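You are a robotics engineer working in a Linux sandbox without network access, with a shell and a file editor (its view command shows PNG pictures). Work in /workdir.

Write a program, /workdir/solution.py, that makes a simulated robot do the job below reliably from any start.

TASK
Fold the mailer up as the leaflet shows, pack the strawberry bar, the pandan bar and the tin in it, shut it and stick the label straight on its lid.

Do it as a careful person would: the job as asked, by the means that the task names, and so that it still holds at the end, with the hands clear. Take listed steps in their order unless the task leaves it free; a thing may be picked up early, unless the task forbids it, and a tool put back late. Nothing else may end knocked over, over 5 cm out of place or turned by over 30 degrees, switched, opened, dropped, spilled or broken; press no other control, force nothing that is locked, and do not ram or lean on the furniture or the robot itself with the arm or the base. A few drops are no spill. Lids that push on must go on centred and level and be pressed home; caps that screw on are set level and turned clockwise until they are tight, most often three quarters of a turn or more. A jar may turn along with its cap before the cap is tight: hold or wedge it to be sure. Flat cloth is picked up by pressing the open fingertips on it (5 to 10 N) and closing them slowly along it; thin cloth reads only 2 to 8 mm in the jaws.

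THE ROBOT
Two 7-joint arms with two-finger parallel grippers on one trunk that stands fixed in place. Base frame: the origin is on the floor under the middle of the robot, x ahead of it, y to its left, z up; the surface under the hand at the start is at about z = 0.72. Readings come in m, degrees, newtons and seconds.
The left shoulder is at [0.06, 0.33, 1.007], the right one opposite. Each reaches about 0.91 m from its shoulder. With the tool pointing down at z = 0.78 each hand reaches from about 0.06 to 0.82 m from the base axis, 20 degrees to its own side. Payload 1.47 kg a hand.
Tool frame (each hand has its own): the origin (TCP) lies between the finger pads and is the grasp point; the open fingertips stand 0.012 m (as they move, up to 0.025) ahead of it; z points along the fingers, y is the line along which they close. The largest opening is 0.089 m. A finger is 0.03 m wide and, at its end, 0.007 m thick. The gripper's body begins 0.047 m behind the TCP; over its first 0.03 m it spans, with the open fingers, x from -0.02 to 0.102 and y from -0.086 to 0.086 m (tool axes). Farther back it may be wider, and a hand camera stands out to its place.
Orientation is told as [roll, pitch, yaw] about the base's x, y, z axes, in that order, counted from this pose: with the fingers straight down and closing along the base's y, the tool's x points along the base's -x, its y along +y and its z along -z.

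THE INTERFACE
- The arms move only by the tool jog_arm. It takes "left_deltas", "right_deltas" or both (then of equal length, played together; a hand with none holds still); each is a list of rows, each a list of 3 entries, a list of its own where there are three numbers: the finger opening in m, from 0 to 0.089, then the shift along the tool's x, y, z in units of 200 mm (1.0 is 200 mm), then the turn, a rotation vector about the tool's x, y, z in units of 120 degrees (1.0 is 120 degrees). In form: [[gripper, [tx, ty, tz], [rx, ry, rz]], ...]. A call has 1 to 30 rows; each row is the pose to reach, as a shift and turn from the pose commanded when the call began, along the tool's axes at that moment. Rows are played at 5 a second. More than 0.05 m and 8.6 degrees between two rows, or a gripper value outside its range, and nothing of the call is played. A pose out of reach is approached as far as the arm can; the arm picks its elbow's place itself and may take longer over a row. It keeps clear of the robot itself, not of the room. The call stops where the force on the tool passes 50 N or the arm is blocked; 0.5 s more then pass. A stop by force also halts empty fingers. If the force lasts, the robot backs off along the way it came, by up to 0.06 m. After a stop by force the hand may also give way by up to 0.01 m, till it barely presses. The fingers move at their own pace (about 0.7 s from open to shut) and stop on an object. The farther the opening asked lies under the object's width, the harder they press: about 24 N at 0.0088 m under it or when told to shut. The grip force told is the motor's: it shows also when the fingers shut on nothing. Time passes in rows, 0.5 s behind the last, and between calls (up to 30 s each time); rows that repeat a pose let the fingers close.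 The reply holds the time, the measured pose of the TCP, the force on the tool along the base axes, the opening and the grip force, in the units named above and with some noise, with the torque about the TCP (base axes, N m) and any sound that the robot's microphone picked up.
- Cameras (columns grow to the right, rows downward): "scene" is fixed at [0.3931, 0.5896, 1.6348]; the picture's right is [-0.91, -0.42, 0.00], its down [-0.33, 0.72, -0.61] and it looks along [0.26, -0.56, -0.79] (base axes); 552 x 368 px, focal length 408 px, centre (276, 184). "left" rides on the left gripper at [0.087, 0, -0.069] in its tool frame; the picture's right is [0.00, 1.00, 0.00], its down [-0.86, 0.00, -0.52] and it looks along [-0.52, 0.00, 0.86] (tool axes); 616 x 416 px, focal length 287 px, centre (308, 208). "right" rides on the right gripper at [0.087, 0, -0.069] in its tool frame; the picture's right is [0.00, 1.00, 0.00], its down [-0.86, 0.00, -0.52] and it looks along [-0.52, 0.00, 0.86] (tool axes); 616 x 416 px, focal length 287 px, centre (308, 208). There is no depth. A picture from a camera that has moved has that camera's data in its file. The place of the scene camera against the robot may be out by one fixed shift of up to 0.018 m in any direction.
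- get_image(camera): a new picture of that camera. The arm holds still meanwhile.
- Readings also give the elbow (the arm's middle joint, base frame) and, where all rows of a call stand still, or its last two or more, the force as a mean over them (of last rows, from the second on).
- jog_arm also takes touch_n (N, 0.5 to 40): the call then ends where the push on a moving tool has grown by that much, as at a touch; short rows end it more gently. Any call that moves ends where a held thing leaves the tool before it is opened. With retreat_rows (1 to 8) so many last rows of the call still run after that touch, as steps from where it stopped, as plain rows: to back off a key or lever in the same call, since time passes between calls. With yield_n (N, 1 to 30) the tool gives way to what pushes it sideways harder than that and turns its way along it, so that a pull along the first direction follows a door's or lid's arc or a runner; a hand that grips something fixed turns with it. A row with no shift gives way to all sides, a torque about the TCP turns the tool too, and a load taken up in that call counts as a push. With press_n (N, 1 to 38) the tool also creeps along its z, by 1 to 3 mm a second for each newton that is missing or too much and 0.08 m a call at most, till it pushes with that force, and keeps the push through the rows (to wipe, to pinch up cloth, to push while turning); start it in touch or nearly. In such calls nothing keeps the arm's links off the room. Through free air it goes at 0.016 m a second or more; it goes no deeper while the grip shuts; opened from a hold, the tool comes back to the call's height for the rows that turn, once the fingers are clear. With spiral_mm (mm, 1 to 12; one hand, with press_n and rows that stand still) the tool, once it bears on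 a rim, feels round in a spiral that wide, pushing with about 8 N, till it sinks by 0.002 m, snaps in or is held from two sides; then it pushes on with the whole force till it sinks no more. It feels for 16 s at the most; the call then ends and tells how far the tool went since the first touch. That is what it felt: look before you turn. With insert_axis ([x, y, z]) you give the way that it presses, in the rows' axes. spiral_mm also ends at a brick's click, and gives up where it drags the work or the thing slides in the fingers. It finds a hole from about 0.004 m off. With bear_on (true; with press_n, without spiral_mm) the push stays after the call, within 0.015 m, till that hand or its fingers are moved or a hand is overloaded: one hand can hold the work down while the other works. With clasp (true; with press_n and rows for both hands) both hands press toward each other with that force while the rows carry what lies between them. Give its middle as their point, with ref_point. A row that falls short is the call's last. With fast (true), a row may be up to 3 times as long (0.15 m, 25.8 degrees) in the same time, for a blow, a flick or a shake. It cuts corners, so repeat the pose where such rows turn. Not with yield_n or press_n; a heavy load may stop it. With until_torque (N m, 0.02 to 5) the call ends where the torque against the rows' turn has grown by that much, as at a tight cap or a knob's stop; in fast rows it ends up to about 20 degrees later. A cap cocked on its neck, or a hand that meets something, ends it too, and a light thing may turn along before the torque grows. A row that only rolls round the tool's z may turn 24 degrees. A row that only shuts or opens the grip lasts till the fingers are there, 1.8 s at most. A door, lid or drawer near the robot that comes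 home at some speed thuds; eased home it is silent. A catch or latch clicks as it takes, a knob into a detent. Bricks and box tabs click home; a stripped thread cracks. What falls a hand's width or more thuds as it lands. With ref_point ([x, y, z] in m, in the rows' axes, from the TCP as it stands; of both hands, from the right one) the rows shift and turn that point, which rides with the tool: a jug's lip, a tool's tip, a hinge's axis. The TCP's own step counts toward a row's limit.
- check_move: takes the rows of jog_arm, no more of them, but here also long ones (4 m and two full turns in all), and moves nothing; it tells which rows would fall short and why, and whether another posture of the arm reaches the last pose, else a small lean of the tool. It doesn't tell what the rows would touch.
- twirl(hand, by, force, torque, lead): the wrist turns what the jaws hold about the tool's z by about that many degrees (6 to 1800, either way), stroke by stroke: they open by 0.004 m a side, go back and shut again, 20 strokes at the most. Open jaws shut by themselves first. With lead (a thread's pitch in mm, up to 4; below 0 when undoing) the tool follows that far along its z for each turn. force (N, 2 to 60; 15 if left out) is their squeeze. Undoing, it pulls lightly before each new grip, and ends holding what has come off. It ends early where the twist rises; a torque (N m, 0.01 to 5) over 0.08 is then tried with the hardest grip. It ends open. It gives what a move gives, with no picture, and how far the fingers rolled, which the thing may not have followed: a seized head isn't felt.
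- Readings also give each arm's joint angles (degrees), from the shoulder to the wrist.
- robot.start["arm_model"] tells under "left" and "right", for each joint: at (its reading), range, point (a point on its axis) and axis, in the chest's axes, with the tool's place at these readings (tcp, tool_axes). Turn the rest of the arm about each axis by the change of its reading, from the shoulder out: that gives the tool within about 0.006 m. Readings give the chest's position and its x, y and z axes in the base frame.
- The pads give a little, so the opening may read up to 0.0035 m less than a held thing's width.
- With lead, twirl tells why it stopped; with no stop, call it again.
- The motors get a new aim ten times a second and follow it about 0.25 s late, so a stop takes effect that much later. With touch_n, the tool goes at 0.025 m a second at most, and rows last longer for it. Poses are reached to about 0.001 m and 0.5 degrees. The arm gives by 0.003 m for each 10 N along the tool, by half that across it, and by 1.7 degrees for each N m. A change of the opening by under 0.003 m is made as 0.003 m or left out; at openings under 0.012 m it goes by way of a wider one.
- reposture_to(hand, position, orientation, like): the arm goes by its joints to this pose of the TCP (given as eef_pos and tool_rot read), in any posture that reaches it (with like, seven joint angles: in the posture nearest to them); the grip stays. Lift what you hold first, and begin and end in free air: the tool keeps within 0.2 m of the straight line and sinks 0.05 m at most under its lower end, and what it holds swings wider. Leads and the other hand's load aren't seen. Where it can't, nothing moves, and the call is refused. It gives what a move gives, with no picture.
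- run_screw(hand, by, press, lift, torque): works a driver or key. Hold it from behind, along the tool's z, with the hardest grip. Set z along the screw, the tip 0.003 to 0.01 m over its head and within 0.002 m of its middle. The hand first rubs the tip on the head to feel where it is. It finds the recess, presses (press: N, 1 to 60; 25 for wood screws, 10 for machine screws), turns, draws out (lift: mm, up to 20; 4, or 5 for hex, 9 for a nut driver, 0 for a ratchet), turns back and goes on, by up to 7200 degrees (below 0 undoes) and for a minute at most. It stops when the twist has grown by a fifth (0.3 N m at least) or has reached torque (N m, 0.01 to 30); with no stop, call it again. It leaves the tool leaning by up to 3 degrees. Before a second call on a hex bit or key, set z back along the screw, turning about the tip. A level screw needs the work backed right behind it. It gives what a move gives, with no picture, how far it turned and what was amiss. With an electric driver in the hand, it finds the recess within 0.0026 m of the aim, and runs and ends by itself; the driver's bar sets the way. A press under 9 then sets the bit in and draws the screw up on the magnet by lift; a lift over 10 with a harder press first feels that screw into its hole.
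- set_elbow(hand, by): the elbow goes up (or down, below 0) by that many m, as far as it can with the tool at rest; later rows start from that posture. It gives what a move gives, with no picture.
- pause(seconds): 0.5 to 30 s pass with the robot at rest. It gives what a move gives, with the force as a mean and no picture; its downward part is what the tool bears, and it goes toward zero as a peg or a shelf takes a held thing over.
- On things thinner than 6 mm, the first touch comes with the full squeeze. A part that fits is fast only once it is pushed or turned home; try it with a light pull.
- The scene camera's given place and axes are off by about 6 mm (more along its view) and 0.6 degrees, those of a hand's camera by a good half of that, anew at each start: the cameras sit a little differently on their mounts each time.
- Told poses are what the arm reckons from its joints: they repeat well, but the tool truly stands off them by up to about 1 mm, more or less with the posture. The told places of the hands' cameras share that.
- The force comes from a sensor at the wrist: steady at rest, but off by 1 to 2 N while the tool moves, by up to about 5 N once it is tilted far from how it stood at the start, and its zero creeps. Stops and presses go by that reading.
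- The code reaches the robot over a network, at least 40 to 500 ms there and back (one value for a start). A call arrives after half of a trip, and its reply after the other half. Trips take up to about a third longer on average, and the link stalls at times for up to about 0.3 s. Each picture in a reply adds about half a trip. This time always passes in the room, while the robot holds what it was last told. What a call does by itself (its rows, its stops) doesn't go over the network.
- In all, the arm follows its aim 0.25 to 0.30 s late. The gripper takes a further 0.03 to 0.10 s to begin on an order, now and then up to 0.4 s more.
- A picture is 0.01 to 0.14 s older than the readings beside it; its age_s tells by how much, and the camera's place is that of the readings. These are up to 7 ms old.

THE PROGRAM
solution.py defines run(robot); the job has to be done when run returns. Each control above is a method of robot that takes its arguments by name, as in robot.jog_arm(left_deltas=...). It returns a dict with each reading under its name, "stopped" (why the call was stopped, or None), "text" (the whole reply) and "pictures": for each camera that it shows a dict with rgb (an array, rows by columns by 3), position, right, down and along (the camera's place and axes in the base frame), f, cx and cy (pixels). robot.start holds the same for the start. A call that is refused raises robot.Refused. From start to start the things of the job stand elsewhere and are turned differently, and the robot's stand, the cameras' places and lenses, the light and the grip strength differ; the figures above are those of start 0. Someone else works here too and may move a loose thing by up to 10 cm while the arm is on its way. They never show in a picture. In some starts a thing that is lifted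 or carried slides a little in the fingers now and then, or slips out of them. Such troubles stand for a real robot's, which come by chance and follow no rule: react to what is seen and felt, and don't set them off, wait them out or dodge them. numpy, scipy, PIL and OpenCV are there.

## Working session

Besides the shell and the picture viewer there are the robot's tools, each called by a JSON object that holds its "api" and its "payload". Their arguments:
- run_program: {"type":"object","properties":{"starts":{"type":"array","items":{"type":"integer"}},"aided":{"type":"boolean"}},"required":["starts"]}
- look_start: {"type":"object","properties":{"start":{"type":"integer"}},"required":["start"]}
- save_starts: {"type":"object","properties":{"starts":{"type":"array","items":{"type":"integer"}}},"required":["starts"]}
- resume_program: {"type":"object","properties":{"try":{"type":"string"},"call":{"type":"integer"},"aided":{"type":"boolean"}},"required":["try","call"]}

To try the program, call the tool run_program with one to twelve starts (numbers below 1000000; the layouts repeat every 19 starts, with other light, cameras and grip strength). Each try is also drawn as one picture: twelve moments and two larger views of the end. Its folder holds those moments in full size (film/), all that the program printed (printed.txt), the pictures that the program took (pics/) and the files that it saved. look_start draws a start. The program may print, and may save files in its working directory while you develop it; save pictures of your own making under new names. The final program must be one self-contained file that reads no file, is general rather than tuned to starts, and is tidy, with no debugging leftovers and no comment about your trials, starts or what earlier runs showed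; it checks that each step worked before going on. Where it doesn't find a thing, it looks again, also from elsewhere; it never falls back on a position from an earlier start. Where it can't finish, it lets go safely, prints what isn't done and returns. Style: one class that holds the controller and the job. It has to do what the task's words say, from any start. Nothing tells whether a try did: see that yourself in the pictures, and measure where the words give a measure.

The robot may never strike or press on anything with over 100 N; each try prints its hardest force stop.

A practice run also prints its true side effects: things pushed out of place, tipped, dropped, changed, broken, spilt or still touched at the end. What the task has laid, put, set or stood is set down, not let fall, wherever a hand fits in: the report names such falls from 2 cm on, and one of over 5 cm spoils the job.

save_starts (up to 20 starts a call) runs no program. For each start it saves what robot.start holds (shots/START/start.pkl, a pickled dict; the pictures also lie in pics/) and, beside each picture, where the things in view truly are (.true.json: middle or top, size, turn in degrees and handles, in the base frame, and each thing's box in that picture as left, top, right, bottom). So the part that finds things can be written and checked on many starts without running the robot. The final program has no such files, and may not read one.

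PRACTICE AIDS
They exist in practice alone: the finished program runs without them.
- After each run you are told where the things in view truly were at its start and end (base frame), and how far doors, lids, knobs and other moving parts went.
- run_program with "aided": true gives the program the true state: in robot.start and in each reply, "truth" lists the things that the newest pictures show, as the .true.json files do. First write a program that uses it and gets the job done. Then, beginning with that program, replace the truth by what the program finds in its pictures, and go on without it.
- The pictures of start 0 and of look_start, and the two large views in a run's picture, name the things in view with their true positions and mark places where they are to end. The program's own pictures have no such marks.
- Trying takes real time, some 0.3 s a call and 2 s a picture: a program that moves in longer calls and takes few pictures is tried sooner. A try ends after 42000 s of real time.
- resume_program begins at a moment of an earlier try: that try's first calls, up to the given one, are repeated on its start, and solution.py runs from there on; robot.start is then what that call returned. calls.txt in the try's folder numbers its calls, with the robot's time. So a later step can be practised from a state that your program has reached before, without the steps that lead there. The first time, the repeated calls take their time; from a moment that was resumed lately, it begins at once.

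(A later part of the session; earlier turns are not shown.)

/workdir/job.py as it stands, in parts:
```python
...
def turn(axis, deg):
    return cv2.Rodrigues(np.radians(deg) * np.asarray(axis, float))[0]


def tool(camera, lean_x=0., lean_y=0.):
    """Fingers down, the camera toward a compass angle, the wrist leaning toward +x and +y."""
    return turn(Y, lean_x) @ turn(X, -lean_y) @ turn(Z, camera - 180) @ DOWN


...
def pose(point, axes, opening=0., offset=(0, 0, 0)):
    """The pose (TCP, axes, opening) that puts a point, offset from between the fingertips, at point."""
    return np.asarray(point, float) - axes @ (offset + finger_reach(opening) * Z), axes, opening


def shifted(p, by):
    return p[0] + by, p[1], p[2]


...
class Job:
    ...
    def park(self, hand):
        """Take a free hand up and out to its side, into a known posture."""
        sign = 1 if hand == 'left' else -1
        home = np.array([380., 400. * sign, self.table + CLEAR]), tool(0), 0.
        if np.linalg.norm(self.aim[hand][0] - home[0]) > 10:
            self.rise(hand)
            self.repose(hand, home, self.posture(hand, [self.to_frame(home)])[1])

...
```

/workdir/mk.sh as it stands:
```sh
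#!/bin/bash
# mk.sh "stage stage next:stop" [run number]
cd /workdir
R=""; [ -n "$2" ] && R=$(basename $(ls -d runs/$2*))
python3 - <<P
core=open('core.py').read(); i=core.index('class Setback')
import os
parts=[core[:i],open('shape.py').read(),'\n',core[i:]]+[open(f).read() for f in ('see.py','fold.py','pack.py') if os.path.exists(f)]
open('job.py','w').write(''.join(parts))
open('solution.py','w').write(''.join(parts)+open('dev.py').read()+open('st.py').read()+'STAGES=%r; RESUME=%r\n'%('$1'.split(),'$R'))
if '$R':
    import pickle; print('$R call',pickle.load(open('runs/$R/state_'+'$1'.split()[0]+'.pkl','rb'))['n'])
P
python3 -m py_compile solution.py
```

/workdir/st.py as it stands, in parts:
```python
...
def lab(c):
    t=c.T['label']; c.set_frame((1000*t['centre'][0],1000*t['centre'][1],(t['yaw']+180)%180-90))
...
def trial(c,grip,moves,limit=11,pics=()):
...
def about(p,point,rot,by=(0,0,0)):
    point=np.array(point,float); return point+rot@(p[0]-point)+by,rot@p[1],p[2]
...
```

View /workdir/v/a.png

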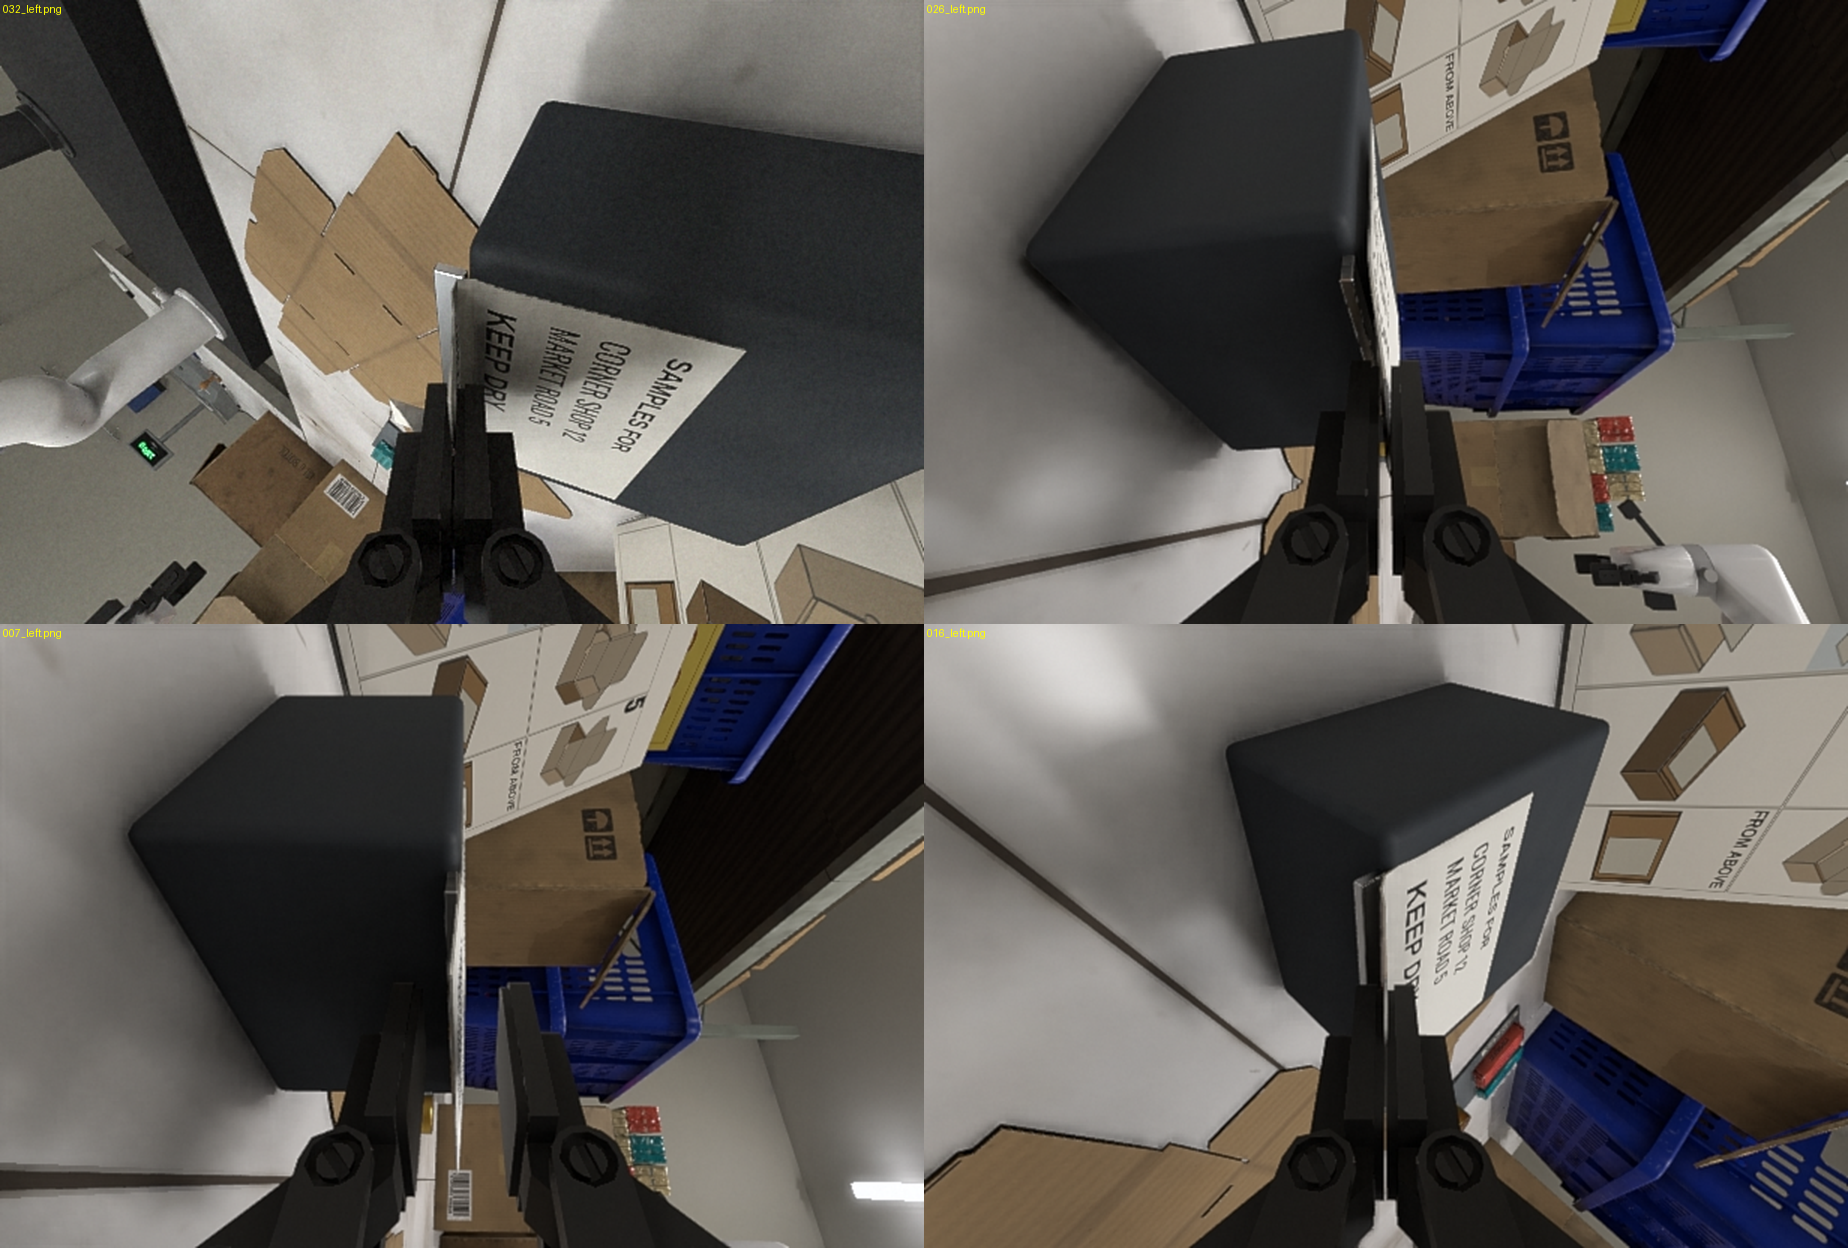

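```bash
cd /workdir && cat >> st.py <<'E'
def st_xc(c):
    lab(c); c.park('right'); H=[-15.3,0,75.5]
    k=round(c.origin[0])
    if k==549:
        grip=pose([-31,-2,75.6],turn(Z,-15)@tool(90,-89))
        moves=[(('roll',a),about(grip,[0,-10,75.5],turn(X,a))) for a in (0,2,4,6,9,12,16,22,30,45)]
    elif k==562:
        grip=pose([-31,36,75.6],turn(Z,-15)@tool(90,-89))
        moves=[(('left',a),about(grip,[0,16.7,75.5],turn(X,a))) for a in (0,2,4,6,9,12,16,22,30,45)]
    else:
        grip=pose([-31,-2,75.6],turn(Z,-15)@tool(90,-89))
        moves=[(('peel',a,o),about(shifted(grip,[-o,0,0]),H,turn(Y,a))) for a,o in ((0,0),(45,0),(80,0),(80,1),(80,2),(80,4),(80,6),(80,10),(80,20),(80,40))]
    trial(c,grip,moves,13)
E
./mk.sh "xc"
```

```text
(no output)
```

{"api": "run_program", "payload": {"starts": [8,5,7], "aided": true}}

```text
start 8: the program ran to its end; ended at 39 s after 26 calls; force stops 0; side effects: address is still touched; picture: runs/057_start8/film.png
truly, at the start (base frame, m): mailer middle [0.415, 0.062, 0.721], turned -90.0 degrees; strawberry bar middle [0.591, -0.286, 0.735], turned 170.0 degrees; mailer inside top [0.419, 0.062, 0.723], turned -90.0 degrees; pandan bar middle [0.58, -0.359, 0.735], turned 173.0 degrees; tin middle [0.479, -0.305, 0.738], turned 172.0 degrees; label middle [0.549, 0.342, 0.795], turned -88.0 degrees; mailer left back ear middle [0.508, 0.177, 0.721], turned to 0.0 degrees (shut 90.0, open 0.0); mailer left lid wing middle [0.601, 0.171, 0.721], turned to 0.0 degrees (shut 90.0, open 0.0); mailer back wall middle [0.509, 0.061, 0.721], turned to -0.0 degrees (shut 90.0, open 0.0); mailer left outer wall middle [0.415, 0.193, 0.721], turned to -0.0 degrees (shut 90.0, open 0.0); mailer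 left wall top middle [0.416, 0.234, 0.721], turned to 0.0 degrees (shut 90.0, open 0.0); mailer lid middle [0.601, 0.061, 0.721], turned to -0.0 degrees (shut 90.0, open 0.0); label feeder middle [0.586, 0.343, 0.757], turned -88.0 degrees; mailer left inner wall middle [0.416, 0.274, 0.721], turned to 0.0 degrees (shut 90.0, open 0.0); mailer left front ear middle [0.323, 0.178, 0.721], turned to -0.0 degrees (shut 90.0, open 0.0); mailer tuck flap middle [0.69, 0.06, 0.721], turned to -0.0 degrees (shut 90.0, open 0.0)
truly, at the end (base frame, m): mailer middle [0.415, 0.062, 0.721], turned -90.0 degrees; strawberry bar middle [0.591, -0.286, 0.735], turned 170.0 degrees; mailer inside top [0.419, 0.062, 0.723], turned -90.0 degrees; pandan bar middle [0.58, -0.359, 0.735], turned 173.0 degrees; tin middle [0.479, -0.305, 0.738], turned 172.0 degrees; label middle [0.551, 0.339, 0.801], turned -90.0 degrees; label feeder middle [0.587, 0.342, 0.761], turned -90.0 degrees; mailer left back ear middle [0.508, 0.177, 0.721], turned to 0.0 degrees (shut 90.0, open 0.0); mailer left outer wall middle [0.415, 0.193, 0.721], turned to -0.0 degrees (shut 90.0, open 0.0); mailer left lid wing middle [0.601, 0.171, 0.721], turned to 0.0 degrees (shut 90.0, open 0.0); mailer left front ear middle [0.323, 0.178, 0.721], turned to -0.0 degrees (shut 90.0, open 0.0); mailer back wall middle [0.509, 0.061, 0.721], turned to -0.0 degrees (shut 90.0, open 0.0); mailer lid middle [0.601, 0.061, 0.721], turned to -0.0 degrees (shut 90.0, open 0.0); yellow t-shirt middle [0.671, 0.603, 0.752], its own corners (two of the hem, then the upper outer ends) [[0.675, 0.524, 0.721], [0.668, 0.596, 0.721], [0.769, 0.652, 0.721], [0.594, 0.548, 0.721]], the middle of its top edge [0.694, 0.687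, 0.725], 21% lying open; mailer front wall middle [0.321, 0.062, 0.721], turned to 0.0 degrees (shut 90.0, open 0.0); mailer tuck flap middle [0.69, 0.06, 0.721], turned to -0.0 degrees (shut 90.0, open 0.0)
truly, parts that move: mailer left back ear turns from 90 (shut) to 0 (open) degrees: 0 at the start, 0 to 0 on the way, 0 at the end; mailer left lid wing turns from 90 (shut) to 0 (open) degrees: 0 at the start, 0 to 0 on the way, 0 at the end; mailer back wall turns from 90 (shut) to 0 (open) degrees: -0 at the start, -0 to -0 on the way, -0 at the end; mailer left outer wall turns from 90 (shut) to 0 (open) degrees: -0 at the start, -0 to -0 on the way, -0 at the end; mailer left wall top turns from 90 (shut) to 0 (open) degrees: 0 at the start, 0 to 0 on the way, 0 at the end; mailer lid turns from 90 (shut) to 0 (open) degrees: -0 at the start, -0 to -0 on the way, -0 at the end; mailer left inner wall turns from 90 (shut) to 0 (open) degrees: 0 at the start, 0 to 0 on the way, 0 at the end; mailer left front ear turns from 90 (shut) to 0 (open) degrees: -0 at the start, -0 to -0 on the way, -0 at the end
== xc @0 t=0
  ease left 1 [-15 -48   0 172 136  42 -54]
('roll', 0) F [-0.4  0.1 -0.2] M [-0.12 -0.02 -0.12] g 0.4 L [ 0.  0. 75.] -88.0 0 [0.794, 0.796] ([0.586, 0.343, 0.757], -88.0, 0)
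('roll', 2) F [-0.1  1.1  0.1] M [-0.73  0.05 -0.28] g 0.9 L [ 0.  0. 75.] -88.0 0 [0.794, 0.796] ([0.586, 0.343, 0.757], -88.0, 0)
('roll', 4) F [ 1.4  0.1 -0.2] M [-0.73  0.12  0.33] g 2.0 L [ 0.  0. 75.] -88.0 0 [0.794, 0.797] ([0.586, 0.343, 0.757], -88.0, 0)
('roll', 6) F [-2.6 -0.7  0.1] M [-0.76  0.08  0.04] g 3.3 L [ 0.  0. 76.] -88.0 0 [0.794, 0.797] ([0.586, 0.343, 0.757], -88.0, 0)
('roll', 9) F [-1.3 -0.9 -0.3] M [-0.82  0.13  0.26] g 4.8 L [ 0.  0. 76.] -88.0 0 [0.794, 0.797] ([0.586, 0.343, 0.757], -88.0, 0)
('roll', 12) F [-2.1 -1.3 -1.1] M [-0.91  0.1   0.18] g 6.4 L [ 0.  0. 76.] -88.0 0 [0.794, 0.798] ([0.586, 0.343, 0.757], -88.0, 0)
('roll', 16) F [-1.8 -1.2 -5.4] M [-0.99 -0.06  0.13] g 8.4 L [ 0.  0. 76.] -88.0 0 [0.794, 0.798] ([0.586, 0.343, 0.757], -88.0, 0)
('roll', 22) F [-1.5 -1.5 -6.6] M [-1.03 -0.03  0.01] g 11.7 L [ 0.  0. 77.] -88.0 0 [0.794, 0.8] ([0.586, 0.343, 0.758], -88.0, 0)
('roll', 30) F [-0.2 -3.  -5.5] M [-1.19  0.   -0.12] g 14.7 L [ 1. -3. 79.] -89.0 3 [0.795, 0.804] ([0.587, 0.342, 0.76], -89.0, 3)
('roll', 45) F [ 0.9 -2.2 -8.3] M [-0.98 -0.01 -0.13] g 22.0 L [ 2. -3. 81.] -90.0 4 [0.794, 0.808] ([0.587, 0.342, 0.761], -90.0, 4)

start 5: the program ran to its end; ended at 40 s after 26 calls; force stops 0; side effects: address is still touched; picture: runs/057_start5/film.png
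truly, at the start (base frame, m): mailer middle [0.388, 0.1, 0.721], turned -88.0 degrees; strawberry bar middle [0.686, -0.116, 0.735], turned 180.0 degrees; mailer inside top [0.392, 0.1, 0.723], turned -88.0 degrees; pandan bar middle [0.688, -0.19, 0.735], turned -177.0 degrees; tin middle [0.579, -0.154, 0.738], turned -178.0 degrees; label middle [0.562, 0.351, 0.795], turned -107.0 degrees; mailer left back ear middle [0.478, 0.218, 0.721], turned to 0.0 degrees (shut 90.0, open 0.0); label feeder middle [0.597, 0.34, 0.757], turned -107.0 degrees; mailer left outer wall middle [0.385, 0.231, 0.721], turned to -0.0 degrees (shut 90.0, open 0.0); mailer left wall top middle [0.383, 0.272, 0.721], turned to 0.0 degrees (shut 90.0, open 0.0); mailer left lid wing middle [0.571, 0.216, 0.721], turned to 0.0 degrees (shut 90.0, open 0.0); mailer left inner wall middle [0.382, 0.312, 0.721], turned to 0.0 degrees (shut 90.0, open 0.0); mailer back wall middle [0.483, 0.103, 0.721], turned to -0.0 degrees (shut 90.0, open 0.0); mailer lid middle [0.575, 0.106, 0.721], turned to -0.0 degrees (shut 90.0, open 0.0); mailer left front ear middle [0.293, 0.213, 0.721], turned to -0.0 degrees (shut 90.0, open 0.0); mailer right inner wall middle [0.395, -0.112, 0.721], turned to 0.0 degrees (shut 90.0, open 0.0)
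truly, at the end (base frame, m): mailer middle [0.388, 0.1, 0.721], turned -88.0 degrees; strawberry bar middle [0.686, -0.116, 0.735], turned 180.0 degrees; mailer inside top [0.392, 0.1, 0.723], turned -88.0 degrees; pandan bar middle [0.688, -0.19, 0.735], turned -177.0 degrees; tin middle [0.579, -0.154, 0.738], turned -178.0 degrees; label middle [0.56, 0.347, 0.807], turned -107.0 degrees; label feeder middle [0.597, 0.34, 0.757], turned -107.0 degrees; mailer left inner wall middle [0.382, 0.312, 0.721], turned to 0.0 degrees (shut 90.0, open 0.0); mailer left back ear middle [0.478, 0.218, 0.721], turned to 0.0 degrees (shut 90.0, open 0.0); mailer left wall top middle [0.383, 0.272, 0.721], turned to 0.0 degrees (shut 90.0, open 0.0); mailer left lid wing middle [0.571, 0.216, 0.721], turned to 0.0 degrees (shut 90.0, open 0.0); mailer left outer wall middle [0.385, 0.231, 0.721], turned to -0.0 degrees (shut 90.0, open 0.0); yellow t-shirt middle [0.671, 0.653, 0.752], its own corners (two of the hem, then the upper outer ends) [[0.675, 0.574, 0.721], [0.668, 0.646, 0.721], [0.769, 0.702, 0.721], [0.594, 0.598, 0.721]], the middle of its top edge [0.694, 0.737, 0.725], 21% lying open; barcode reader middle [0.34, 0.64, 0.742], turned -30.0 degrees; mailer left front ear middle [0.293, 0.213, 0.721], turned to -0.0 degrees (shut 90.0, open 0.0); mailer back wall middle [0.483, 0.103, 0.721], turned to -0.0 degrees (shut 90.0, open 0.0)
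truly, parts that move: mailer left back ear turns from 90 (shut) to 0 (open) degrees: 0 at the start, 0 to 0 on the way, 0 at the end; mailer left outer wall turns from 90 (shut) to 0 (open) degrees: -0 at the start, -0 to -0 on the way, -0 at the end; mailer left wall top turns from 90 (shut) to 0 (open) degrees: 0 at the start, 0 to 0 on the way, 0 at the end; mailer left lid wing turns from 90 (shut) to 0 (open) degrees: 0 at the start, 0 to 0 on the way, 0 at the end; mailer left inner wall turns from 90 (shut) to 0 (open) degrees: 0 at the start, 0 to 0 on the way, 0 at the end; mailer back wall turns from 90 (shut) to 0 (open) degrees: -0 at the start, -0 to -0 on the way, -0 at the end; mailer lid turns from 90 (shut) to 0 (open) degrees: -0 at the start, -0 to -0 on the way, -0 at the end; mailer left front ear turns from 90 (shut) to 0 (open) degrees: -0 at the start, -0 to -0 on the way, -0 at the end
== xc @0 t=0
('left', 0) F [0.3 0.1 0.8] M [ 0.03  0.02 -0.05] g 0.4 L [ 0.  0. 75.] -107.0 0 [0.794, 0.796] ([0.597, 0.34, 0.757], -107.0, 0)
('left', 2) F [-0.7 -0.9  2.4] M [ 0.05 -0.01  0.09] g 0.4 L [ 0.  0. 76.] -107.0 0 [0.794, 0.797] ([0.597, 0.34, 0.757], -107.0, 0)
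('left', 4) F [-0.3 -0.6  2.7] M [ 0.05  0.02 -0.  ] g 0.4 L [ 0.  0. 76.] -107.0 0 [0.794, 0.798] ([0.597, 0.34, 0.757], -107.0, 0)
('left', 6) F [0.1 0.1 2.7] M [ 0.03 -0.03 -0.07] g 0.4 L [ 0.  0. 77.] -107.0 0 [0.794, 0.8] ([0.597, 0.34, 0.757], -107.0, 0)
('left', 9) F [0.2 0.1 1.4] M [ 0.01  0.   -0.03] g 0.4 L [ 0.  0. 78.] -107.0 0 [0.794, 0.802] ([0.597, 0.34, 0.757], -107.0, 0)
('left', 12) F [0.3 0.5 1.8] M [ 0.03  0.04 -0.28] g 0.4 L [-1. -0. 79.] -107.0 0 [0.794, 0.803] ([0.597, 0.34, 0.757], -107.0, 0)
('left', 16) F [ 0.4 -1.1  1.3] M [ 0.02  0.02 -0.01] g 0.4 L [-1. -1. 80.] -107.0 0 [0.795, 0.805] ([0.597, 0.34, 0.757], -107.0, 0)
('left', 22) F [-0.5  0.9  1.5] M [ 0.03 -0.01 -0.1 ] g 0.4 L [-1. -0. 82.] -107.0 0 [0.795, 0.809] ([0.597, 0.34, 0.757], -107.0, 0)
('left', 30) F [-0.1 -0.6  0.9] M [ 0.03  0.02 -0.  ] g 0.4 L [-0. -3. 84.] -107.0 0 [0.795, 0.813] ([0.597, 0.34, 0.757], -107.0, 0)
('left', 45) F [-0.7  0.3  0.7] M [-0.02 -0.08 -0.09] g 0.4 L [-1. -4. 87.] -107.0 0 [0.795, 0.819] ([0.597, 0.34, 0.757], -107.0, 0)

start 7: the program ran to its end; ended at 41 s after 20 calls; force stops 0; side effects: none; picture: runs/057_start7/film.png
truly, at the start (base frame, m): mailer middle [0.419, 0.091, 0.721], turned -111.0 degrees; strawberry bar middle [0.591, -0.273, 0.735], turned 83.0 degrees; mailer inside top [0.423, 0.09, 0.723], turned -111.0 degrees; pandan bar middle [0.517, -0.266, 0.735], turned 86.0 degrees; tin middle [0.566, -0.162, 0.738], turned 85.0 degrees; label middle [0.564, 0.363, 0.795], turned -74.0 degrees; mailer left wall top middle [0.481, 0.251, 0.721], turned to 0.0 degrees (shut 90.0, open 0.0); mailer left outer wall middle [0.467, 0.213, 0.721], turned to -0.0 degrees (shut 90.0, open 0.0); mailer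 left inner wall middle [0.496, 0.289, 0.721], turned to 0.0 degrees (shut 90.0, open 0.0); mailer left back ear middle [0.547, 0.165, 0.721], turned to 0.0 degrees (shut 90.0, open 0.0); mailer left front ear middle [0.375, 0.232, 0.721], turned to -0.0 degrees (shut 90.0, open 0.0); sample board middle [0.565, -0.231, 0.723], turned 85.0 degrees; label feeder middle [0.599, 0.373, 0.757], turned -74.0 degrees; near empty carton flap middle [0.779, -0.085, 1.004], turned to 212.0 degrees (shut 0.0, open 190.0); mailer back wall middle [0.507, 0.057, 0.721], turned to -0.0 degrees (shut 90.0, open 0.0); mailer front wall middle [0.332, 0.125, 0.721], turned to 0.0 degrees (shut 90.0, open 0.0)
truly, at the end (base frame, m): mailer middle [0.419, 0.091, 0.721], turned -111.0 degrees; mailer inside top [0.423, 0.09, 0.723], turned -111.0 degrees; pandan bar middle [0.517, -0.266, 0.735], turned 86.0 degrees; tin middle [0.566, -0.162, 0.738], turned 85.0 degrees; label middle [0.562, 0.361, 0.795], turned -73.0 degrees; label feeder middle [0.598, 0.372, 0.757], turned -73.0 degrees; mailer left inner wall middle [0.496, 0.289, 0.721], turned to 0.0 degrees (shut 90.0, open 0.0); mailer left wall top middle [0.481, 0.251, 0.721], turned to 0.0 degrees (shut 90.0, open 0.0); mailer left outer wall middle [0.467, 0.213, 0.721], turned to -0.0 degrees (shut 90.0, open 0.0); mailer left back ear middle [0.547, 0.165, 0.721], turned to 0.0 degrees (shut 90.0, open 0.0); mailer left front ear middle [0.375, 0.232, 0.721], turned to -0.0 degrees (shut 90.0, open 0.0); mailer leaflet middle [0.824, 0.32, 0.853], turned -85.0 degrees; mailer left lid wing middle [0.632, 0.126, 0.721], turned to 0.0 degrees (shut 90.0, open 0.0); mailer back wall middle [0.507, 0.057, 0.721], turned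 to -0.0 degrees (shut 90.0, open 0.0); mailer front wall middle [0.332, 0.125, 0.721], turned to 0.0 degrees (shut 90.0, open 0.0); mailer lid middle [0.593, 0.024, 0.721], turned to -0.0 degrees (shut 90.0, open 0.0)
truly, parts that move: mailer left wall top turns from 90 (shut) to 0 (open) degrees: 0 at the start, 0 to 0 on the way, 0 at the end; mailer left outer wall turns from 90 (shut) to 0 (open) degrees: -0 at the start, -0 to -0 on the way, -0 at the end; mailer left inner wall turns from 90 (shut) to 0 (open) degrees: 0 at the start, 0 to 0 on the way, 0 at the end; mailer left back ear turns from 90 (shut) to 0 (open) degrees: 0 at the start, 0 to 0 on the way, 0 at the end; mailer left front ear turns from 90 (shut) to 0 (open) degrees: -0 at the start, -0 to -0 on the way, -0 at the end; near empty carton flap turns from 0 (shut) to 190 (open) degrees: 212 at the start, 212 to 212 on the way, 212 at the end; mailer back wall turns from 90 (shut) to 0 (open) degrees: -0 at the start, -0 to -0 on the way, -0 at the end; mailer front wall turns from 90 (shut) to 0 (open) degrees: 0 at the start, 0 to 0 on the way, 0 at the end
== xc @0 t=0
  ease left -8 [-12 -45   9 168 172  33 -77]
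('peel', 0, 0) F [ 0.7 -0.1  0. ] M [-0.09  0.07  0.21] g 0.4 L [ 0.  0. 76.] -74.0 0 [0.795, 0.796] ([0.599, 0.373, 0.757], -74.0, 0)
('peel', 45, 0) F [-0.  -0.5 -3.6] M [ 0.14 -0.03  0.23] g 0.4 L [ 4. -0. 87.] -74.0 0 [0.795, 0.818] ([0.599, 0.373, 0.757], -74.0, 0)
('peel', 80, 0) F [-2.9  0.  -1.8] M [-0.02 -0.03  0.15] g 0.4 L [13.  1. 91.] -74.0 0 [0.795, 0.826] ([0.599, 0.373, 0.757], -74.0, 0)
('peel', 80, 1) F [-3.   0.  -2.1] M [-0.02 -0.03  0.16] g 0.4 L [11.  1. 91.] -74.0 0 [0.795, 0.826] ([0.599, 0.373, 0.757], -74.0, 0)
('peel', 80, 2) F [-3.2 -0.1 -1.7] M [ 0.01 -0.01  0.16] g 0.4 L [ 1.  4. 90.] -74.0 0 [0.794, 0.826] ([0.599, 0.373, 0.757], -74.0, 0)
('peel', 80, 4) F [-2.   0.  -2.9] M [-0.03 -0.02  0.14] g 0.4 L [ 1.  4. 90.] -74.0 0 [0.794, 0.826] ([0.599, 0.373, 0.757], -74.0, 0)
('peel', 80, 6) F [-1.8 -1.7 -3.6] M [0.05 0.01 0.16] g 0.4 L [ 1.  4. 90.] -74.0 0 [0.794, 0.826] ([0.599, 0.373, 0.757], -74.0, 0)
('peel', 80, 10) F [-1.2  0.  -6.2] M [-0.08 -0.02  0.16] g 0.4 L [ 0.  0. 90.] -74.0 0 [0.794, 0.826] ([0.599, 0.373, 0.757], -74.0, 0)
('peel', 80, 20) F [  1.7   0.5 -12. ] M [-0.22  0.03 -0.02] g 0.4 L [-1.  0. 91.] -74.0 0 [0.795, 0.827] ([0.599, 0.373, 0.758], -74.0, 0)
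  !19 stopped in row 5 (left hand): the held thing left the tool; the commanded pose is now the measured one
('peel', 80, 40) F [-0.4  0.3  0.1] M [-0.07 -0.1  -0.02] g 0.0 L [-2. -1. 75.] -73.0 0 [0.794, 0.796] ([0.598, 0.372, 0.757], -73.0, 0)
```

```bash
cd /workdir && cat >> st.py <<'E'
def st_xd(c):
    lab(c); c.park('right'); H=[-15.3,0,75.5]
    k=round(c.origin[0])
    grip=pose([-33,-2,75.6],turn(Z,-22)@tool(90,-89))
    if k==549:
        B=[-24,0,75]
        moves=[(('down',a),about(grip,B,turn(Y,-a))) for a in (0,1,2,3,5,7)]+[(('lift',z),about(grip,B,turn(Y,0),(0,0,z))) for z in (0,2,4,8,20)]
    else:
        moves=[((a,d,y),about(grip,H,turn(Z,y)@turn(Y,a),(0,0,d))) for a,d,y in ((0,0,0),(40,0,0),(40,-1,0),(40,-2,0),(40,-3,0),(40,-3,4),(40,-3,8),(40,-5,8),(40,0,8),(40,3,8),(40,6,8),(40,20,8))]
    trial(c,grip,moves,13)
E
./mk.sh "xd"
```

```text
(no output)
```

{"api": "run_program", "payload": {"starts": [8,5], "aided": true}}

```text
start 8: the program crashed; ended at 5 s after 3 calls; force stops 0; side effects: none; picture: runs/058_start8/film.png
truly, at the start (base frame, m): mailer middle [0.415, 0.062, 0.721], turned -90.0 degrees; strawberry bar middle [0.591, -0.286, 0.735], turned 170.0 degrees; mailer inside top [0.419, 0.062, 0.723], turned -90.0 degrees; pandan bar middle [0.58, -0.359, 0.735], turned 173.0 degrees; tin middle [0.479, -0.305, 0.738], turned 172.0 degrees; label middle [0.549, 0.342, 0.795], turned -88.0 degrees; mailer left back ear middle [0.508, 0.177, 0.721], turned to 0.0 degrees (shut 90.0, open 0.0); mailer left lid wing middle [0.601, 0.171, 0.721], turned to 0.0 degrees (shut 90.0, open 0.0); mailer back wall middle [0.509, 0.061, 0.721], turned to -0.0 degrees (shut 90.0, open 0.0); mailer left outer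 wall middle [0.415, 0.193, 0.721], turned to -0.0 degrees (shut 90.0, open 0.0); mailer left wall top middle [0.416, 0.234, 0.721], turned to 0.0 degrees (shut 90.0, open 0.0); mailer lid middle [0.601, 0.061, 0.721], turned to -0.0 degrees (shut 90.0, open 0.0); label feeder middle [0.586, 0.343, 0.757], turned -88.0 degrees; mailer left inner wall middle [0.416, 0.274, 0.721], turned to 0.0 degrees (shut 90.0, open 0.0); mailer left front ear middle [0.323, 0.178, 0.721], turned to -0.0 degrees (shut 90.0, open 0.0); mailer tuck flap middle [0.69, 0.06, 0.721], turned to -0.0 degrees (shut 90.0, open 0.0)
truly, at the end (base frame, m): mailer middle [0.415, 0.062, 0.721], turned -90.0 degrees; strawberry bar middle [0.591, -0.286, 0.735], turned 170.0 degrees; mailer inside top [0.419, 0.062, 0.723], turned -90.0 degrees; pandan bar middle [0.58, -0.359, 0.735], turned 173.0 degrees; tin middle [0.479, -0.305, 0.738], turned 172.0 degrees; label middle [0.549, 0.342, 0.795], turned -88.0 degrees; mailer left back ear middle [0.508, 0.177, 0.721], turned to 0.0 degrees (shut 90.0, open 0.0); mailer left lid wing middle [0.601, 0.171, 0.721], turned to 0.0 degrees (shut 90.0, open 0.0); mailer back wall middle [0.509, 0.061, 0.721], turned to -0.0 degrees (shut 90.0, open 0.0); mailer left outer wall middle [0.415, 0.193, 0.721], turned to -0.0 degrees (shut 90.0, open 0.0); mailer left wall top middle [0.416, 0.234, 0.721], turned to 0.0 degrees (shut 90.0, open 0.0); label feeder middle [0.586, 0.343, 0.757], turned -88.0 degrees; mailer lid middle [0.601, 0.061, 0.721], turned to -0.0 degrees (shut 90.0, open 0.0); mailer left inner wall middle [0.416, 0.274, 0.721], turned to 0.0 degrees (shut 90.0, open 0.0); sample board middle [0.547, -0.31, 0.723], turned 172.0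 degrees; mailer left front ear middle [0.323, 0.178, 0.721], turned to -0.0 degrees (shut 90.0, open 0.0)
truly, parts that move: mailer left back ear turns from 90 (shut) to 0 (open) degrees: 0 at the start, 0 to 0 on the way, 0 at the end; mailer left lid wing turns from 90 (shut) to 0 (open) degrees: 0 at the start, 0 to 0 on the way, 0 at the end; mailer back wall turns from 90 (shut) to 0 (open) degrees: -0 at the start, -0 to -0 on the way, -0 at the end; mailer left outer wall turns from 90 (shut) to 0 (open) degrees: -0 at the start, -0 to -0 on the way, -0 at the end; mailer left wall top turns from 90 (shut) to 0 (open) degrees: 0 at the start, 0 to 0 on the way, 0 at the end; mailer lid turns from 90 (shut) to 0 (open) degrees: -0 at the start, -0 to -0 on the way, -0 at the end; mailer left inner wall turns from 90 (shut) to 0 (open) degrees: 0 at the start, 0 to 0 on the way, 0 at the end; mailer left front ear turns from 90 (shut) to 0 (open) degrees: -0 at the start, -0 to -0 on the way, -0 at the end
== xd @0 t=0
Traceback (most recent call last):
  File "solution.py", line 878, in run
    if a[-1]=='stop' or globals()['st_'+a[0]](c) is False: break
                        ~~~~~~~~~~~~~~~~~~~~~^^^
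  File "solution.py", line 986, in st_xd
    trial(c,grip,moves,13)
    ~~~~~^^^^^^^^^^^^^^^^^
  File "solution.py", line 937, in trial
    c.approach(h,[start,grip,moves[-1][1]])
    ~~~~~~~~~~^^^^^^^^^^^^^^^^^^^^^^^^^^^^^
  File "solution.py", line 852, in approach
    e=Job.approach(s,h,path,*a,**k)
  File "solution.py", line 372, in approach
    self.repose(hand, self.to_base(over), angles)
    ~~~~~~~~~~~^^^^^^^^^^^^^^^^^^^^^^^^^^^^^^^^^^
  File "solution.py", line 353, in repose
    self.call('reposture_to', hand=hand, position=(place / 1000).tolist(), like=angles.tolist(),
    ~~~~~~~~~^^^^^^^^^^^^^^^^^^^^^^^^^^^^^^^^^^^^^^^^^^^^^^^^^^^^^^^^^^^^^^^^^^^^^^^^^^^^^^^^^^^
  File "solution.py", line 840, in call
    o=getattr(s.robot,name)(**kw); s.n+=1
Refused: it found no way there; nothing moved

start 5: the program ran to its end; ended at 37 s after 22 calls; force stops 0; side effects: address is still touched; picture: runs/058_start5/film.png
truly, at the start (base frame, m): mailer middle [0.388, 0.1, 0.721], turned -88.0 degrees; strawberry bar middle [0.686, -0.116, 0.735], turned 180.0 degrees; mailer inside top [0.392, 0.1, 0.723], turned -88.0 degrees; pandan bar middle [0.688, -0.19, 0.735], turned -177.0 degrees; tin middle [0.579, -0.154, 0.738], turned -178.0 degrees; label middle [0.562, 0.351, 0.795], turned -107.0 degrees; mailer left back ear middle [0.478, 0.218, 0.721], turned to 0.0 degrees (shut 90.0, open 0.0); label feeder middle [0.597, 0.34, 0.757], turned -107.0 degrees; mailer left outer wall middle [0.385, 0.231, 0.721], turned to -0.0 degrees (shut 90.0, open 0.0); mailer left wall top middle [0.383, 0.272, 0.721], turned to 0.0 degrees (shut 90.0, open 0.0); mailer left lid wing middle [0.571, 0.216, 0.721], turned to 0.0 degrees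 (shut 90.0, open 0.0); mailer left inner wall middle [0.382, 0.312, 0.721], turned to 0.0 degrees (shut 90.0, open 0.0); mailer back wall middle [0.483, 0.103, 0.721], turned to -0.0 degrees (shut 90.0, open 0.0); mailer lid middle [0.575, 0.106, 0.721], turned to -0.0 degrees (shut 90.0, open 0.0); mailer left front ear middle [0.293, 0.213, 0.721], turned to -0.0 degrees (shut 90.0, open 0.0); mailer right inner wall middle [0.395, -0.112, 0.721], turned to 0.0 degrees (shut 90.0, open 0.0)
truly, at the end (base frame, m): mailer middle [0.388, 0.1, 0.721], turned -88.0 degrees; strawberry bar middle [0.686, -0.116, 0.735], turned 180.0 degrees; mailer inside top [0.392, 0.1, 0.723], turned -88.0 degrees; pandan bar middle [0.688, -0.19, 0.735], turned -177.0 degrees; tin middle [0.579, -0.154, 0.738], turned -178.0 degrees; label middle [0.561, 0.348, 0.818], turned -105.0 degrees; label feeder middle [0.591, 0.34, 0.767], turned -105.0 degrees; mailer left inner wall middle [0.382, 0.312, 0.721], turned to 0.0 degrees (shut 90.0, open 0.0); mailer left back ear middle [0.478, 0.218, 0.721], turned to 0.0 degrees (shut 90.0, open 0.0); mailer left lid wing middle [0.571, 0.216, 0.721], turned to 0.0 degrees (shut 90.0, open 0.0); mailer left wall top middle [0.383, 0.272, 0.721], turned to 0.0 degrees (shut 90.0, open 0.0); mailer left outer wall middle [0.385, 0.231, 0.721], turned to -0.0 degrees (shut 90.0, open 0.0); mailer back wall middle [0.483, 0.103, 0.721], turned to -0.0 degrees (shut 90.0, open 0.0); mailer lid middle [0.575, 0.106, 0.721], turned to -0.0 degrees (shut 90.0, open 0.0); mailer left front ear middle [0.293, 0.213, 0.721], turned to -0.0 degrees (shut 90.0, open 0.0); mailer tuck flap middle [0.663, 0.108, 0.721], turned to -0.0 degrees (shut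 90.0, open 0.0)
truly, parts that move: mailer left back ear turns from 90 (shut) to 0 (open) degrees: 0 at the start, 0 to 0 on the way, 0 at the end; mailer left outer wall turns from 90 (shut) to 0 (open) degrees: -0 at the start, -0 to -0 on the way, -0 at the end; mailer left wall top turns from 90 (shut) to 0 (open) degrees: 0 at the start, 0 to 0 on the way, 0 at the end; mailer left lid wing turns from 90 (shut) to 0 (open) degrees: 0 at the start, 0 to 0 on the way, 0 at the end; mailer left inner wall turns from 90 (shut) to 0 (open) degrees: 0 at the start, 0 to 0 on the way, 0 at the end; mailer back wall turns from 90 (shut) to 0 (open) degrees: -0 at the start, -0 to -0 on the way, -0 at the end; mailer lid turns from 90 (shut) to 0 (open) degrees: -0 at the start, -0 to -0 on the way, -0 at the end; mailer left front ear turns from 90 (shut) to 0 (open) degrees: -0 at the start, -0 to -0 on the way, -0 at the end
== xd @0 t=0
(0, 0, 0) F [0.2 0.3 0.4] M [-0.05  0.03 -0.03] g 0.4 L [ 0.  0. 75.] -107.0 0 [0.794, 0.796] ([0.597, 0.34, 0.757], -107.0, 0)
(40, 0, 0) F [-1.8 -3.   1.7] M [0.12 0.   0.17] g 0.4 L [ 0. -1. 85.] -107.0 0 [0.794, 0.816] ([0.597, 0.34, 0.757], -107.0, 0)
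(40, -1, 0) F [-1.7 -2.8  3.1] M [ 0.02 -0.02  0.03] g 0.4 L [ 0. -1. 85.] -107.0 0 [0.794, 0.816] ([0.597, 0.34, 0.757], -107.0, 0)
(40, -2, 0) F [-2.4 -2.9  4.6] M [-0.05 -0.05 -0.07] g 0.4 L [ 0. -1. 85.] -107.0 0 [0.794, 0.816] ([0.597, 0.34, 0.757], -107.0, 0)
(40, -3, 0) F [-3.4 -4.3  6.9] M [0.27 0.   0.3 ] g 0.4 L [ 0. -1. 85.] -107.0 0 [0.794, 0.816] ([0.597, 0.34, 0.757], -107.0, 0)
(40, -3, 4) F [-2.   0.2  5.4] M [ 0.32 -0.01 -0.76] g 0.8 L [ 0. -1. 85.] -107.0 0 [0.794, 0.816] ([0.597, 0.34, 0.757], -107.0, 0)
(40, -3, 8) F [-3.2  1.9  5.5] M [ 0.28 -0.02 -0.88] g 2.5 L [ 0. -1. 85.] -107.0 0 [0.794, 0.816] ([0.597, 0.34, 0.757], -107.0, 0)
(40, -5, 8) F [-5.4  0.   9.8] M [ 0.4  -0.01 -0.73] g 2.5 L [ 0. -1. 85.] -107.0 0 [0.794, 0.815] ([0.597, 0.34, 0.757], -107.0, 0)
(40, 0, 8) F [-0.   3.2  0.3] M [ 0.2   0.   -0.96] g 2.5 L [ 0. -1. 85.] -107.0 0 [0.794, 0.816] ([0.597, 0.34, 0.757], -107.0, 0)
(40, 3, 8) F [ 0.3  2.2 -7.3] M [ 0.48 -0.06 -0.62] g 2.5 L [-0. -2. 85.] -107.0 0 [0.794, 0.816] ([0.596, 0.339, 0.757], -107.0, 0)
(40, 6, 8) F [  3.1   0.1 -11. ] M [ 0.63 -0.06 -0.36] g 1.1 L [-0. -3. 87.] -105.0 2 [0.795, 0.819] ([0.597, 0.338, 0.759], -105.0, 2)
(40, 20, 8) F [  1.   -1.4 -11.3] M [ 0.42  0.07 -0.26] g 1.1 L [-0. -3. 97.] -105.0 8 [0.801, 0.833] ([0.591, 0.34, 0.767], -105.0, 8)
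```

```bash
cd /workdir && cat >> st.py <<'E'
def st_peel(c):
    lab(c); H=[-15.3,0,75.5]
    grip=pose([-33,-2,75.8],turn(Z,-30)@tool(90,-89))
    moves=[((a,d,y),about(grip,H,turn(Z,y)@turn(Y,a),(0,0,d))) for a,d,y in ((0,0,0),(20,0,0),(40,0,0),(40,2,0),(40,0,0),(40,0,4),(40,0,8),(40,-2,8),(40,-4,8),(40,0,8),(40,3,8),(40,6,8),(40,20,8))]
    trial(c,grip,moves,13)
E
./mk.sh "peel next:stop" 050
```

```text
050_start8 call 379
```

{"api": "resume_program", "payload": {"try": "050_start8", "call": 379, "aided": true}}

```text
start 8: the program ran to its end; ended at 767 s after 22 calls; force stops 0; side effects: address is still touched; picture: runs/059_start8/film.png
truly, at the start (base frame, m): mailer middle [0.415, 0.062, 0.721], turned -90.0 degrees; strawberry bar middle [0.591, -0.286, 0.735], turned 170.0 degrees; mailer inside top [0.419, 0.062, 0.723], turned -90.0 degrees; pandan bar middle [0.58, -0.359, 0.735], turned 173.0 degrees; tin middle [0.479, -0.305, 0.738], turned 172.0 degrees; label middle [0.549, 0.342, 0.795], turned -88.0 degrees; mailer left back ear middle [0.508, 0.177, 0.721], turned to 0.0 degrees (shut 90.0, open 0.0); mailer left lid wing middle [0.601, 0.171, 0.721], turned to 0.0 degrees (shut 90.0, open 0.0); mailer back wall middle [0.509, 0.061, 0.721], turned to -0.0 degrees (shut 90.0, open 0.0); mailer left outer wall middle [0.415, 0.193, 0.721], turned to -0.0 degrees (shut 90.0, open 0.0); mailer left wall top middle [0.416, 0.234, 0.721], turned to 0.0 degrees (shut 90.0, open 0.0); mailer lid middle [0.601, 0.061, 0.721], turned to -0.0 degrees (shut 90.0, open 0.0); label feeder middle [0.586, 0.343, 0.757], turned -88.0 degrees; mailer left inner wall middle [0.416, 0.274, 0.721], turned to 0.0 degrees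 (shut 90.0, open 0.0); mailer left front ear middle [0.323, 0.178, 0.721], turned to -0.0 degrees (shut 90.0, open 0.0); mailer tuck flap middle [0.69, 0.06, 0.721], turned to -0.0 degrees (shut 90.0, open 0.0)
truly, at the end (base frame, m): pandan bar middle [0.551, -0.271, 0.735], turned -138.0 degrees; label middle [0.55, 0.34, 0.819], turned -86.0 degrees; label feeder middle [0.578, 0.341, 0.767], turned -86.0 degrees; yellow t-shirt middle [0.671, 0.603, 0.752], its own corners (two of the hem, then the upper outer ends) [[0.675, 0.524, 0.721], [0.668, 0.596, 0.721], [0.769, 0.652, 0.721], [0.594, 0.548, 0.721]], the middle of its top edge [0.694, 0.687, 0.725], 21% lying open; mailer left outer wall middle [0.409, 0.033, 0.759], turned to 89.7 degrees (shut 90.0, open 0.0); mailer leaflet middle [0.861, 0.314, 0.853], turned -99.0 degrees; mailer right wall top middle [0.434, -0.149, 0.797], turned to 88.8 degrees (shut 90.0, open 0.0); sample board middle [0.547, -0.31, 0.723], turned 172.0 degrees; mailer right outer wall middle [0.435, -0.152, 0.759], turned to 89.6 degrees (shut 90.0, open 0.0); mailer right lid wing middle [0.435, -0.141, 0.766], turned to 89.2 degrees (shut 90.0, open 0.0); mailer right inner wall middle [0.434, -0.145, 0.76], turned to 90.6 degrees (shut 90.0, open 0.0); mailer back wall middle [0.477, -0.052, 0.759], turned to 90.9 degrees (shut 90.0, open 0.0); mailer lid middle [0.422, -0.059, 0.794], turned to 91.5 degrees (shut 90.0, open 0.0); mailer tuck flap middle [0.369, -0.067, 0.758], turned to 88.2 degrees (shut 90.0, open 0.0); mailer front wall middle [0.366, -0.067, 0.759], turned to 89.4 degrees (shut 90.0, open 0.0)
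truly, parts that move: mailer left back ear turns from 90 (shut) to 0 (open) degrees: 0 at the start, 0 to 0 on the way, 0 at the end; mailer left lid wing turns from 90 (shut) to 0 (open) degrees: 0 at the start, 0 to 0 on the way, 0 at the end; mailer back wall turns from 90 (shut) to 0 (open) degrees: -0 at the start, -0 to 90.9 on the way, 90.9 at the end; mailer left outer wall turns from 90 (shut) to 0 (open) degrees: -0 at the start, -0 to 89.7 on the way, 89.7 at the end; mailer left wall top turns from 90 (shut) to 0 (open) degrees: 0 at the start, 0 to 93.7 on the way, 93.7 at the end; mailer lid turns from 90 (shut) to 0 (open) degrees: -0 at the start, -0 to 91.5 on the way, 91.5 at the end; mailer left inner wall turns from 90 (shut) to 0 (open) degrees: 0 at the start, 0 to 0 on the way, 0 at the end; mailer left front ear turns from 90 (shut) to 0 (open) degrees: -0 at the start, -0 to -0 on the way, -0 at the end
== peel @379 t=733
  ease left 9 [-31 -34  -4 166 107  68 -46]
(0, 0, 0) F [ 0.2 -0.1  0. ] M [-0.14  0.12  0.02] g 0.4 L [ 0.  0. 75.] -88.0 0 [0.794, 0.796] ([0.586, 0.343, 0.757], -88.0, 0)
(20, 0, 0) F [-1.4 -1.4 -0.7] M [-0.16 -0.    0.21] g 0.4 L [ 1. -0. 80.] -88.0 0 [0.794, 0.807] ([0.586, 0.343, 0.757], -88.0, 0)
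(40, 0, 0) F [-1.3 -1.1 -0.8] M [-0.1   0.03  0.16] g 0.4 L [ 1. -0. 85.] -88.0 0 [0.794, 0.816] ([0.586, 0.343, 0.757], -88.0, 0)
(40, 2, 0) F [-3.3 -1.5 -4.4] M [-0.14  0.03  0.18] g 0.4 L [ 1. -0. 85.] -88.0 0 [0.794, 0.816] ([0.586, 0.343, 0.757], -88.0, 0)
(40, 0, 0) F [-3.4 -1.  -1.3] M [-0.25  0.   -0.03] g 0.4 L [ 1. -0. 85.] -88.0 0 [0.794, 0.816] ([0.586, 0.343, 0.757], -88.0, 0)
(40, 0, 4) F [-2.1  2.7 -1.7] M [ 0.05 -0.   -0.72] g 0.9 L [ 1. -0. 85.] -88.0 0 [0.794, 0.816] ([0.586, 0.343, 0.757], -88.0, 0)
(40, 0, 8) F [-2.4  3.  -1.1] M [ 0.31 -0.   -0.77] g 2.0 L [ 1. -1. 85.] -88.0 0 [0.794, 0.817] ([0.586, 0.343, 0.757], -88.0, 0)
(40, -2, 8) F [-5.6  3.4  3. ] M [ 0.36 -0.01 -0.75] g 2.0 L [ 1. -1. 85.] -88.0 0 [0.794, 0.816] ([0.586, 0.343, 0.757], -88.0, 0)
(40, -4, 8) F [-7.9  2.9  7.2] M [ 0.4  -0.02 -0.7 ] g 2.0 L [ 1. -1. 85.] -88.0 0 [0.794, 0.816] ([0.586, 0.343, 0.757], -88.0, 0)
(40, 0, 8) F [-2.8  3.8 -0.7] M [ 0.27  0.01 -0.83] g 2.0 L [ 1. -1. 85.] -88.0 0 [0.794, 0.817] ([0.586, 0.343, 0.757], -88.0, 0)
(40, 3, 8) F [ 1.8  2.4 -6.6] M [ 0.47  0.01 -0.53] g 2.0 L [ 2. -1. 86.] -87.0 0 [0.794, 0.817] ([0.586, 0.342, 0.757], -87.0, 0)
(40, 6, 8) F [  3.4   0.1 -11.9] M [ 0.61 -0.   -0.23] g 2.0 L [ 1. -3. 86.] -87.0 0 [0.794, 0.818] ([0.585, 0.341, 0.758], -87.0, 0)
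(40, 20, 8) F [  2.   -1.8 -12.4] M [ 0.51  0.05 -0.22] g 1.5 L [ 1. -2. 99.] -86.0 10 [0.802, 0.836] ([0.578, 0.341, 0.767], -86.0, 10)
== next @401 t=767
```

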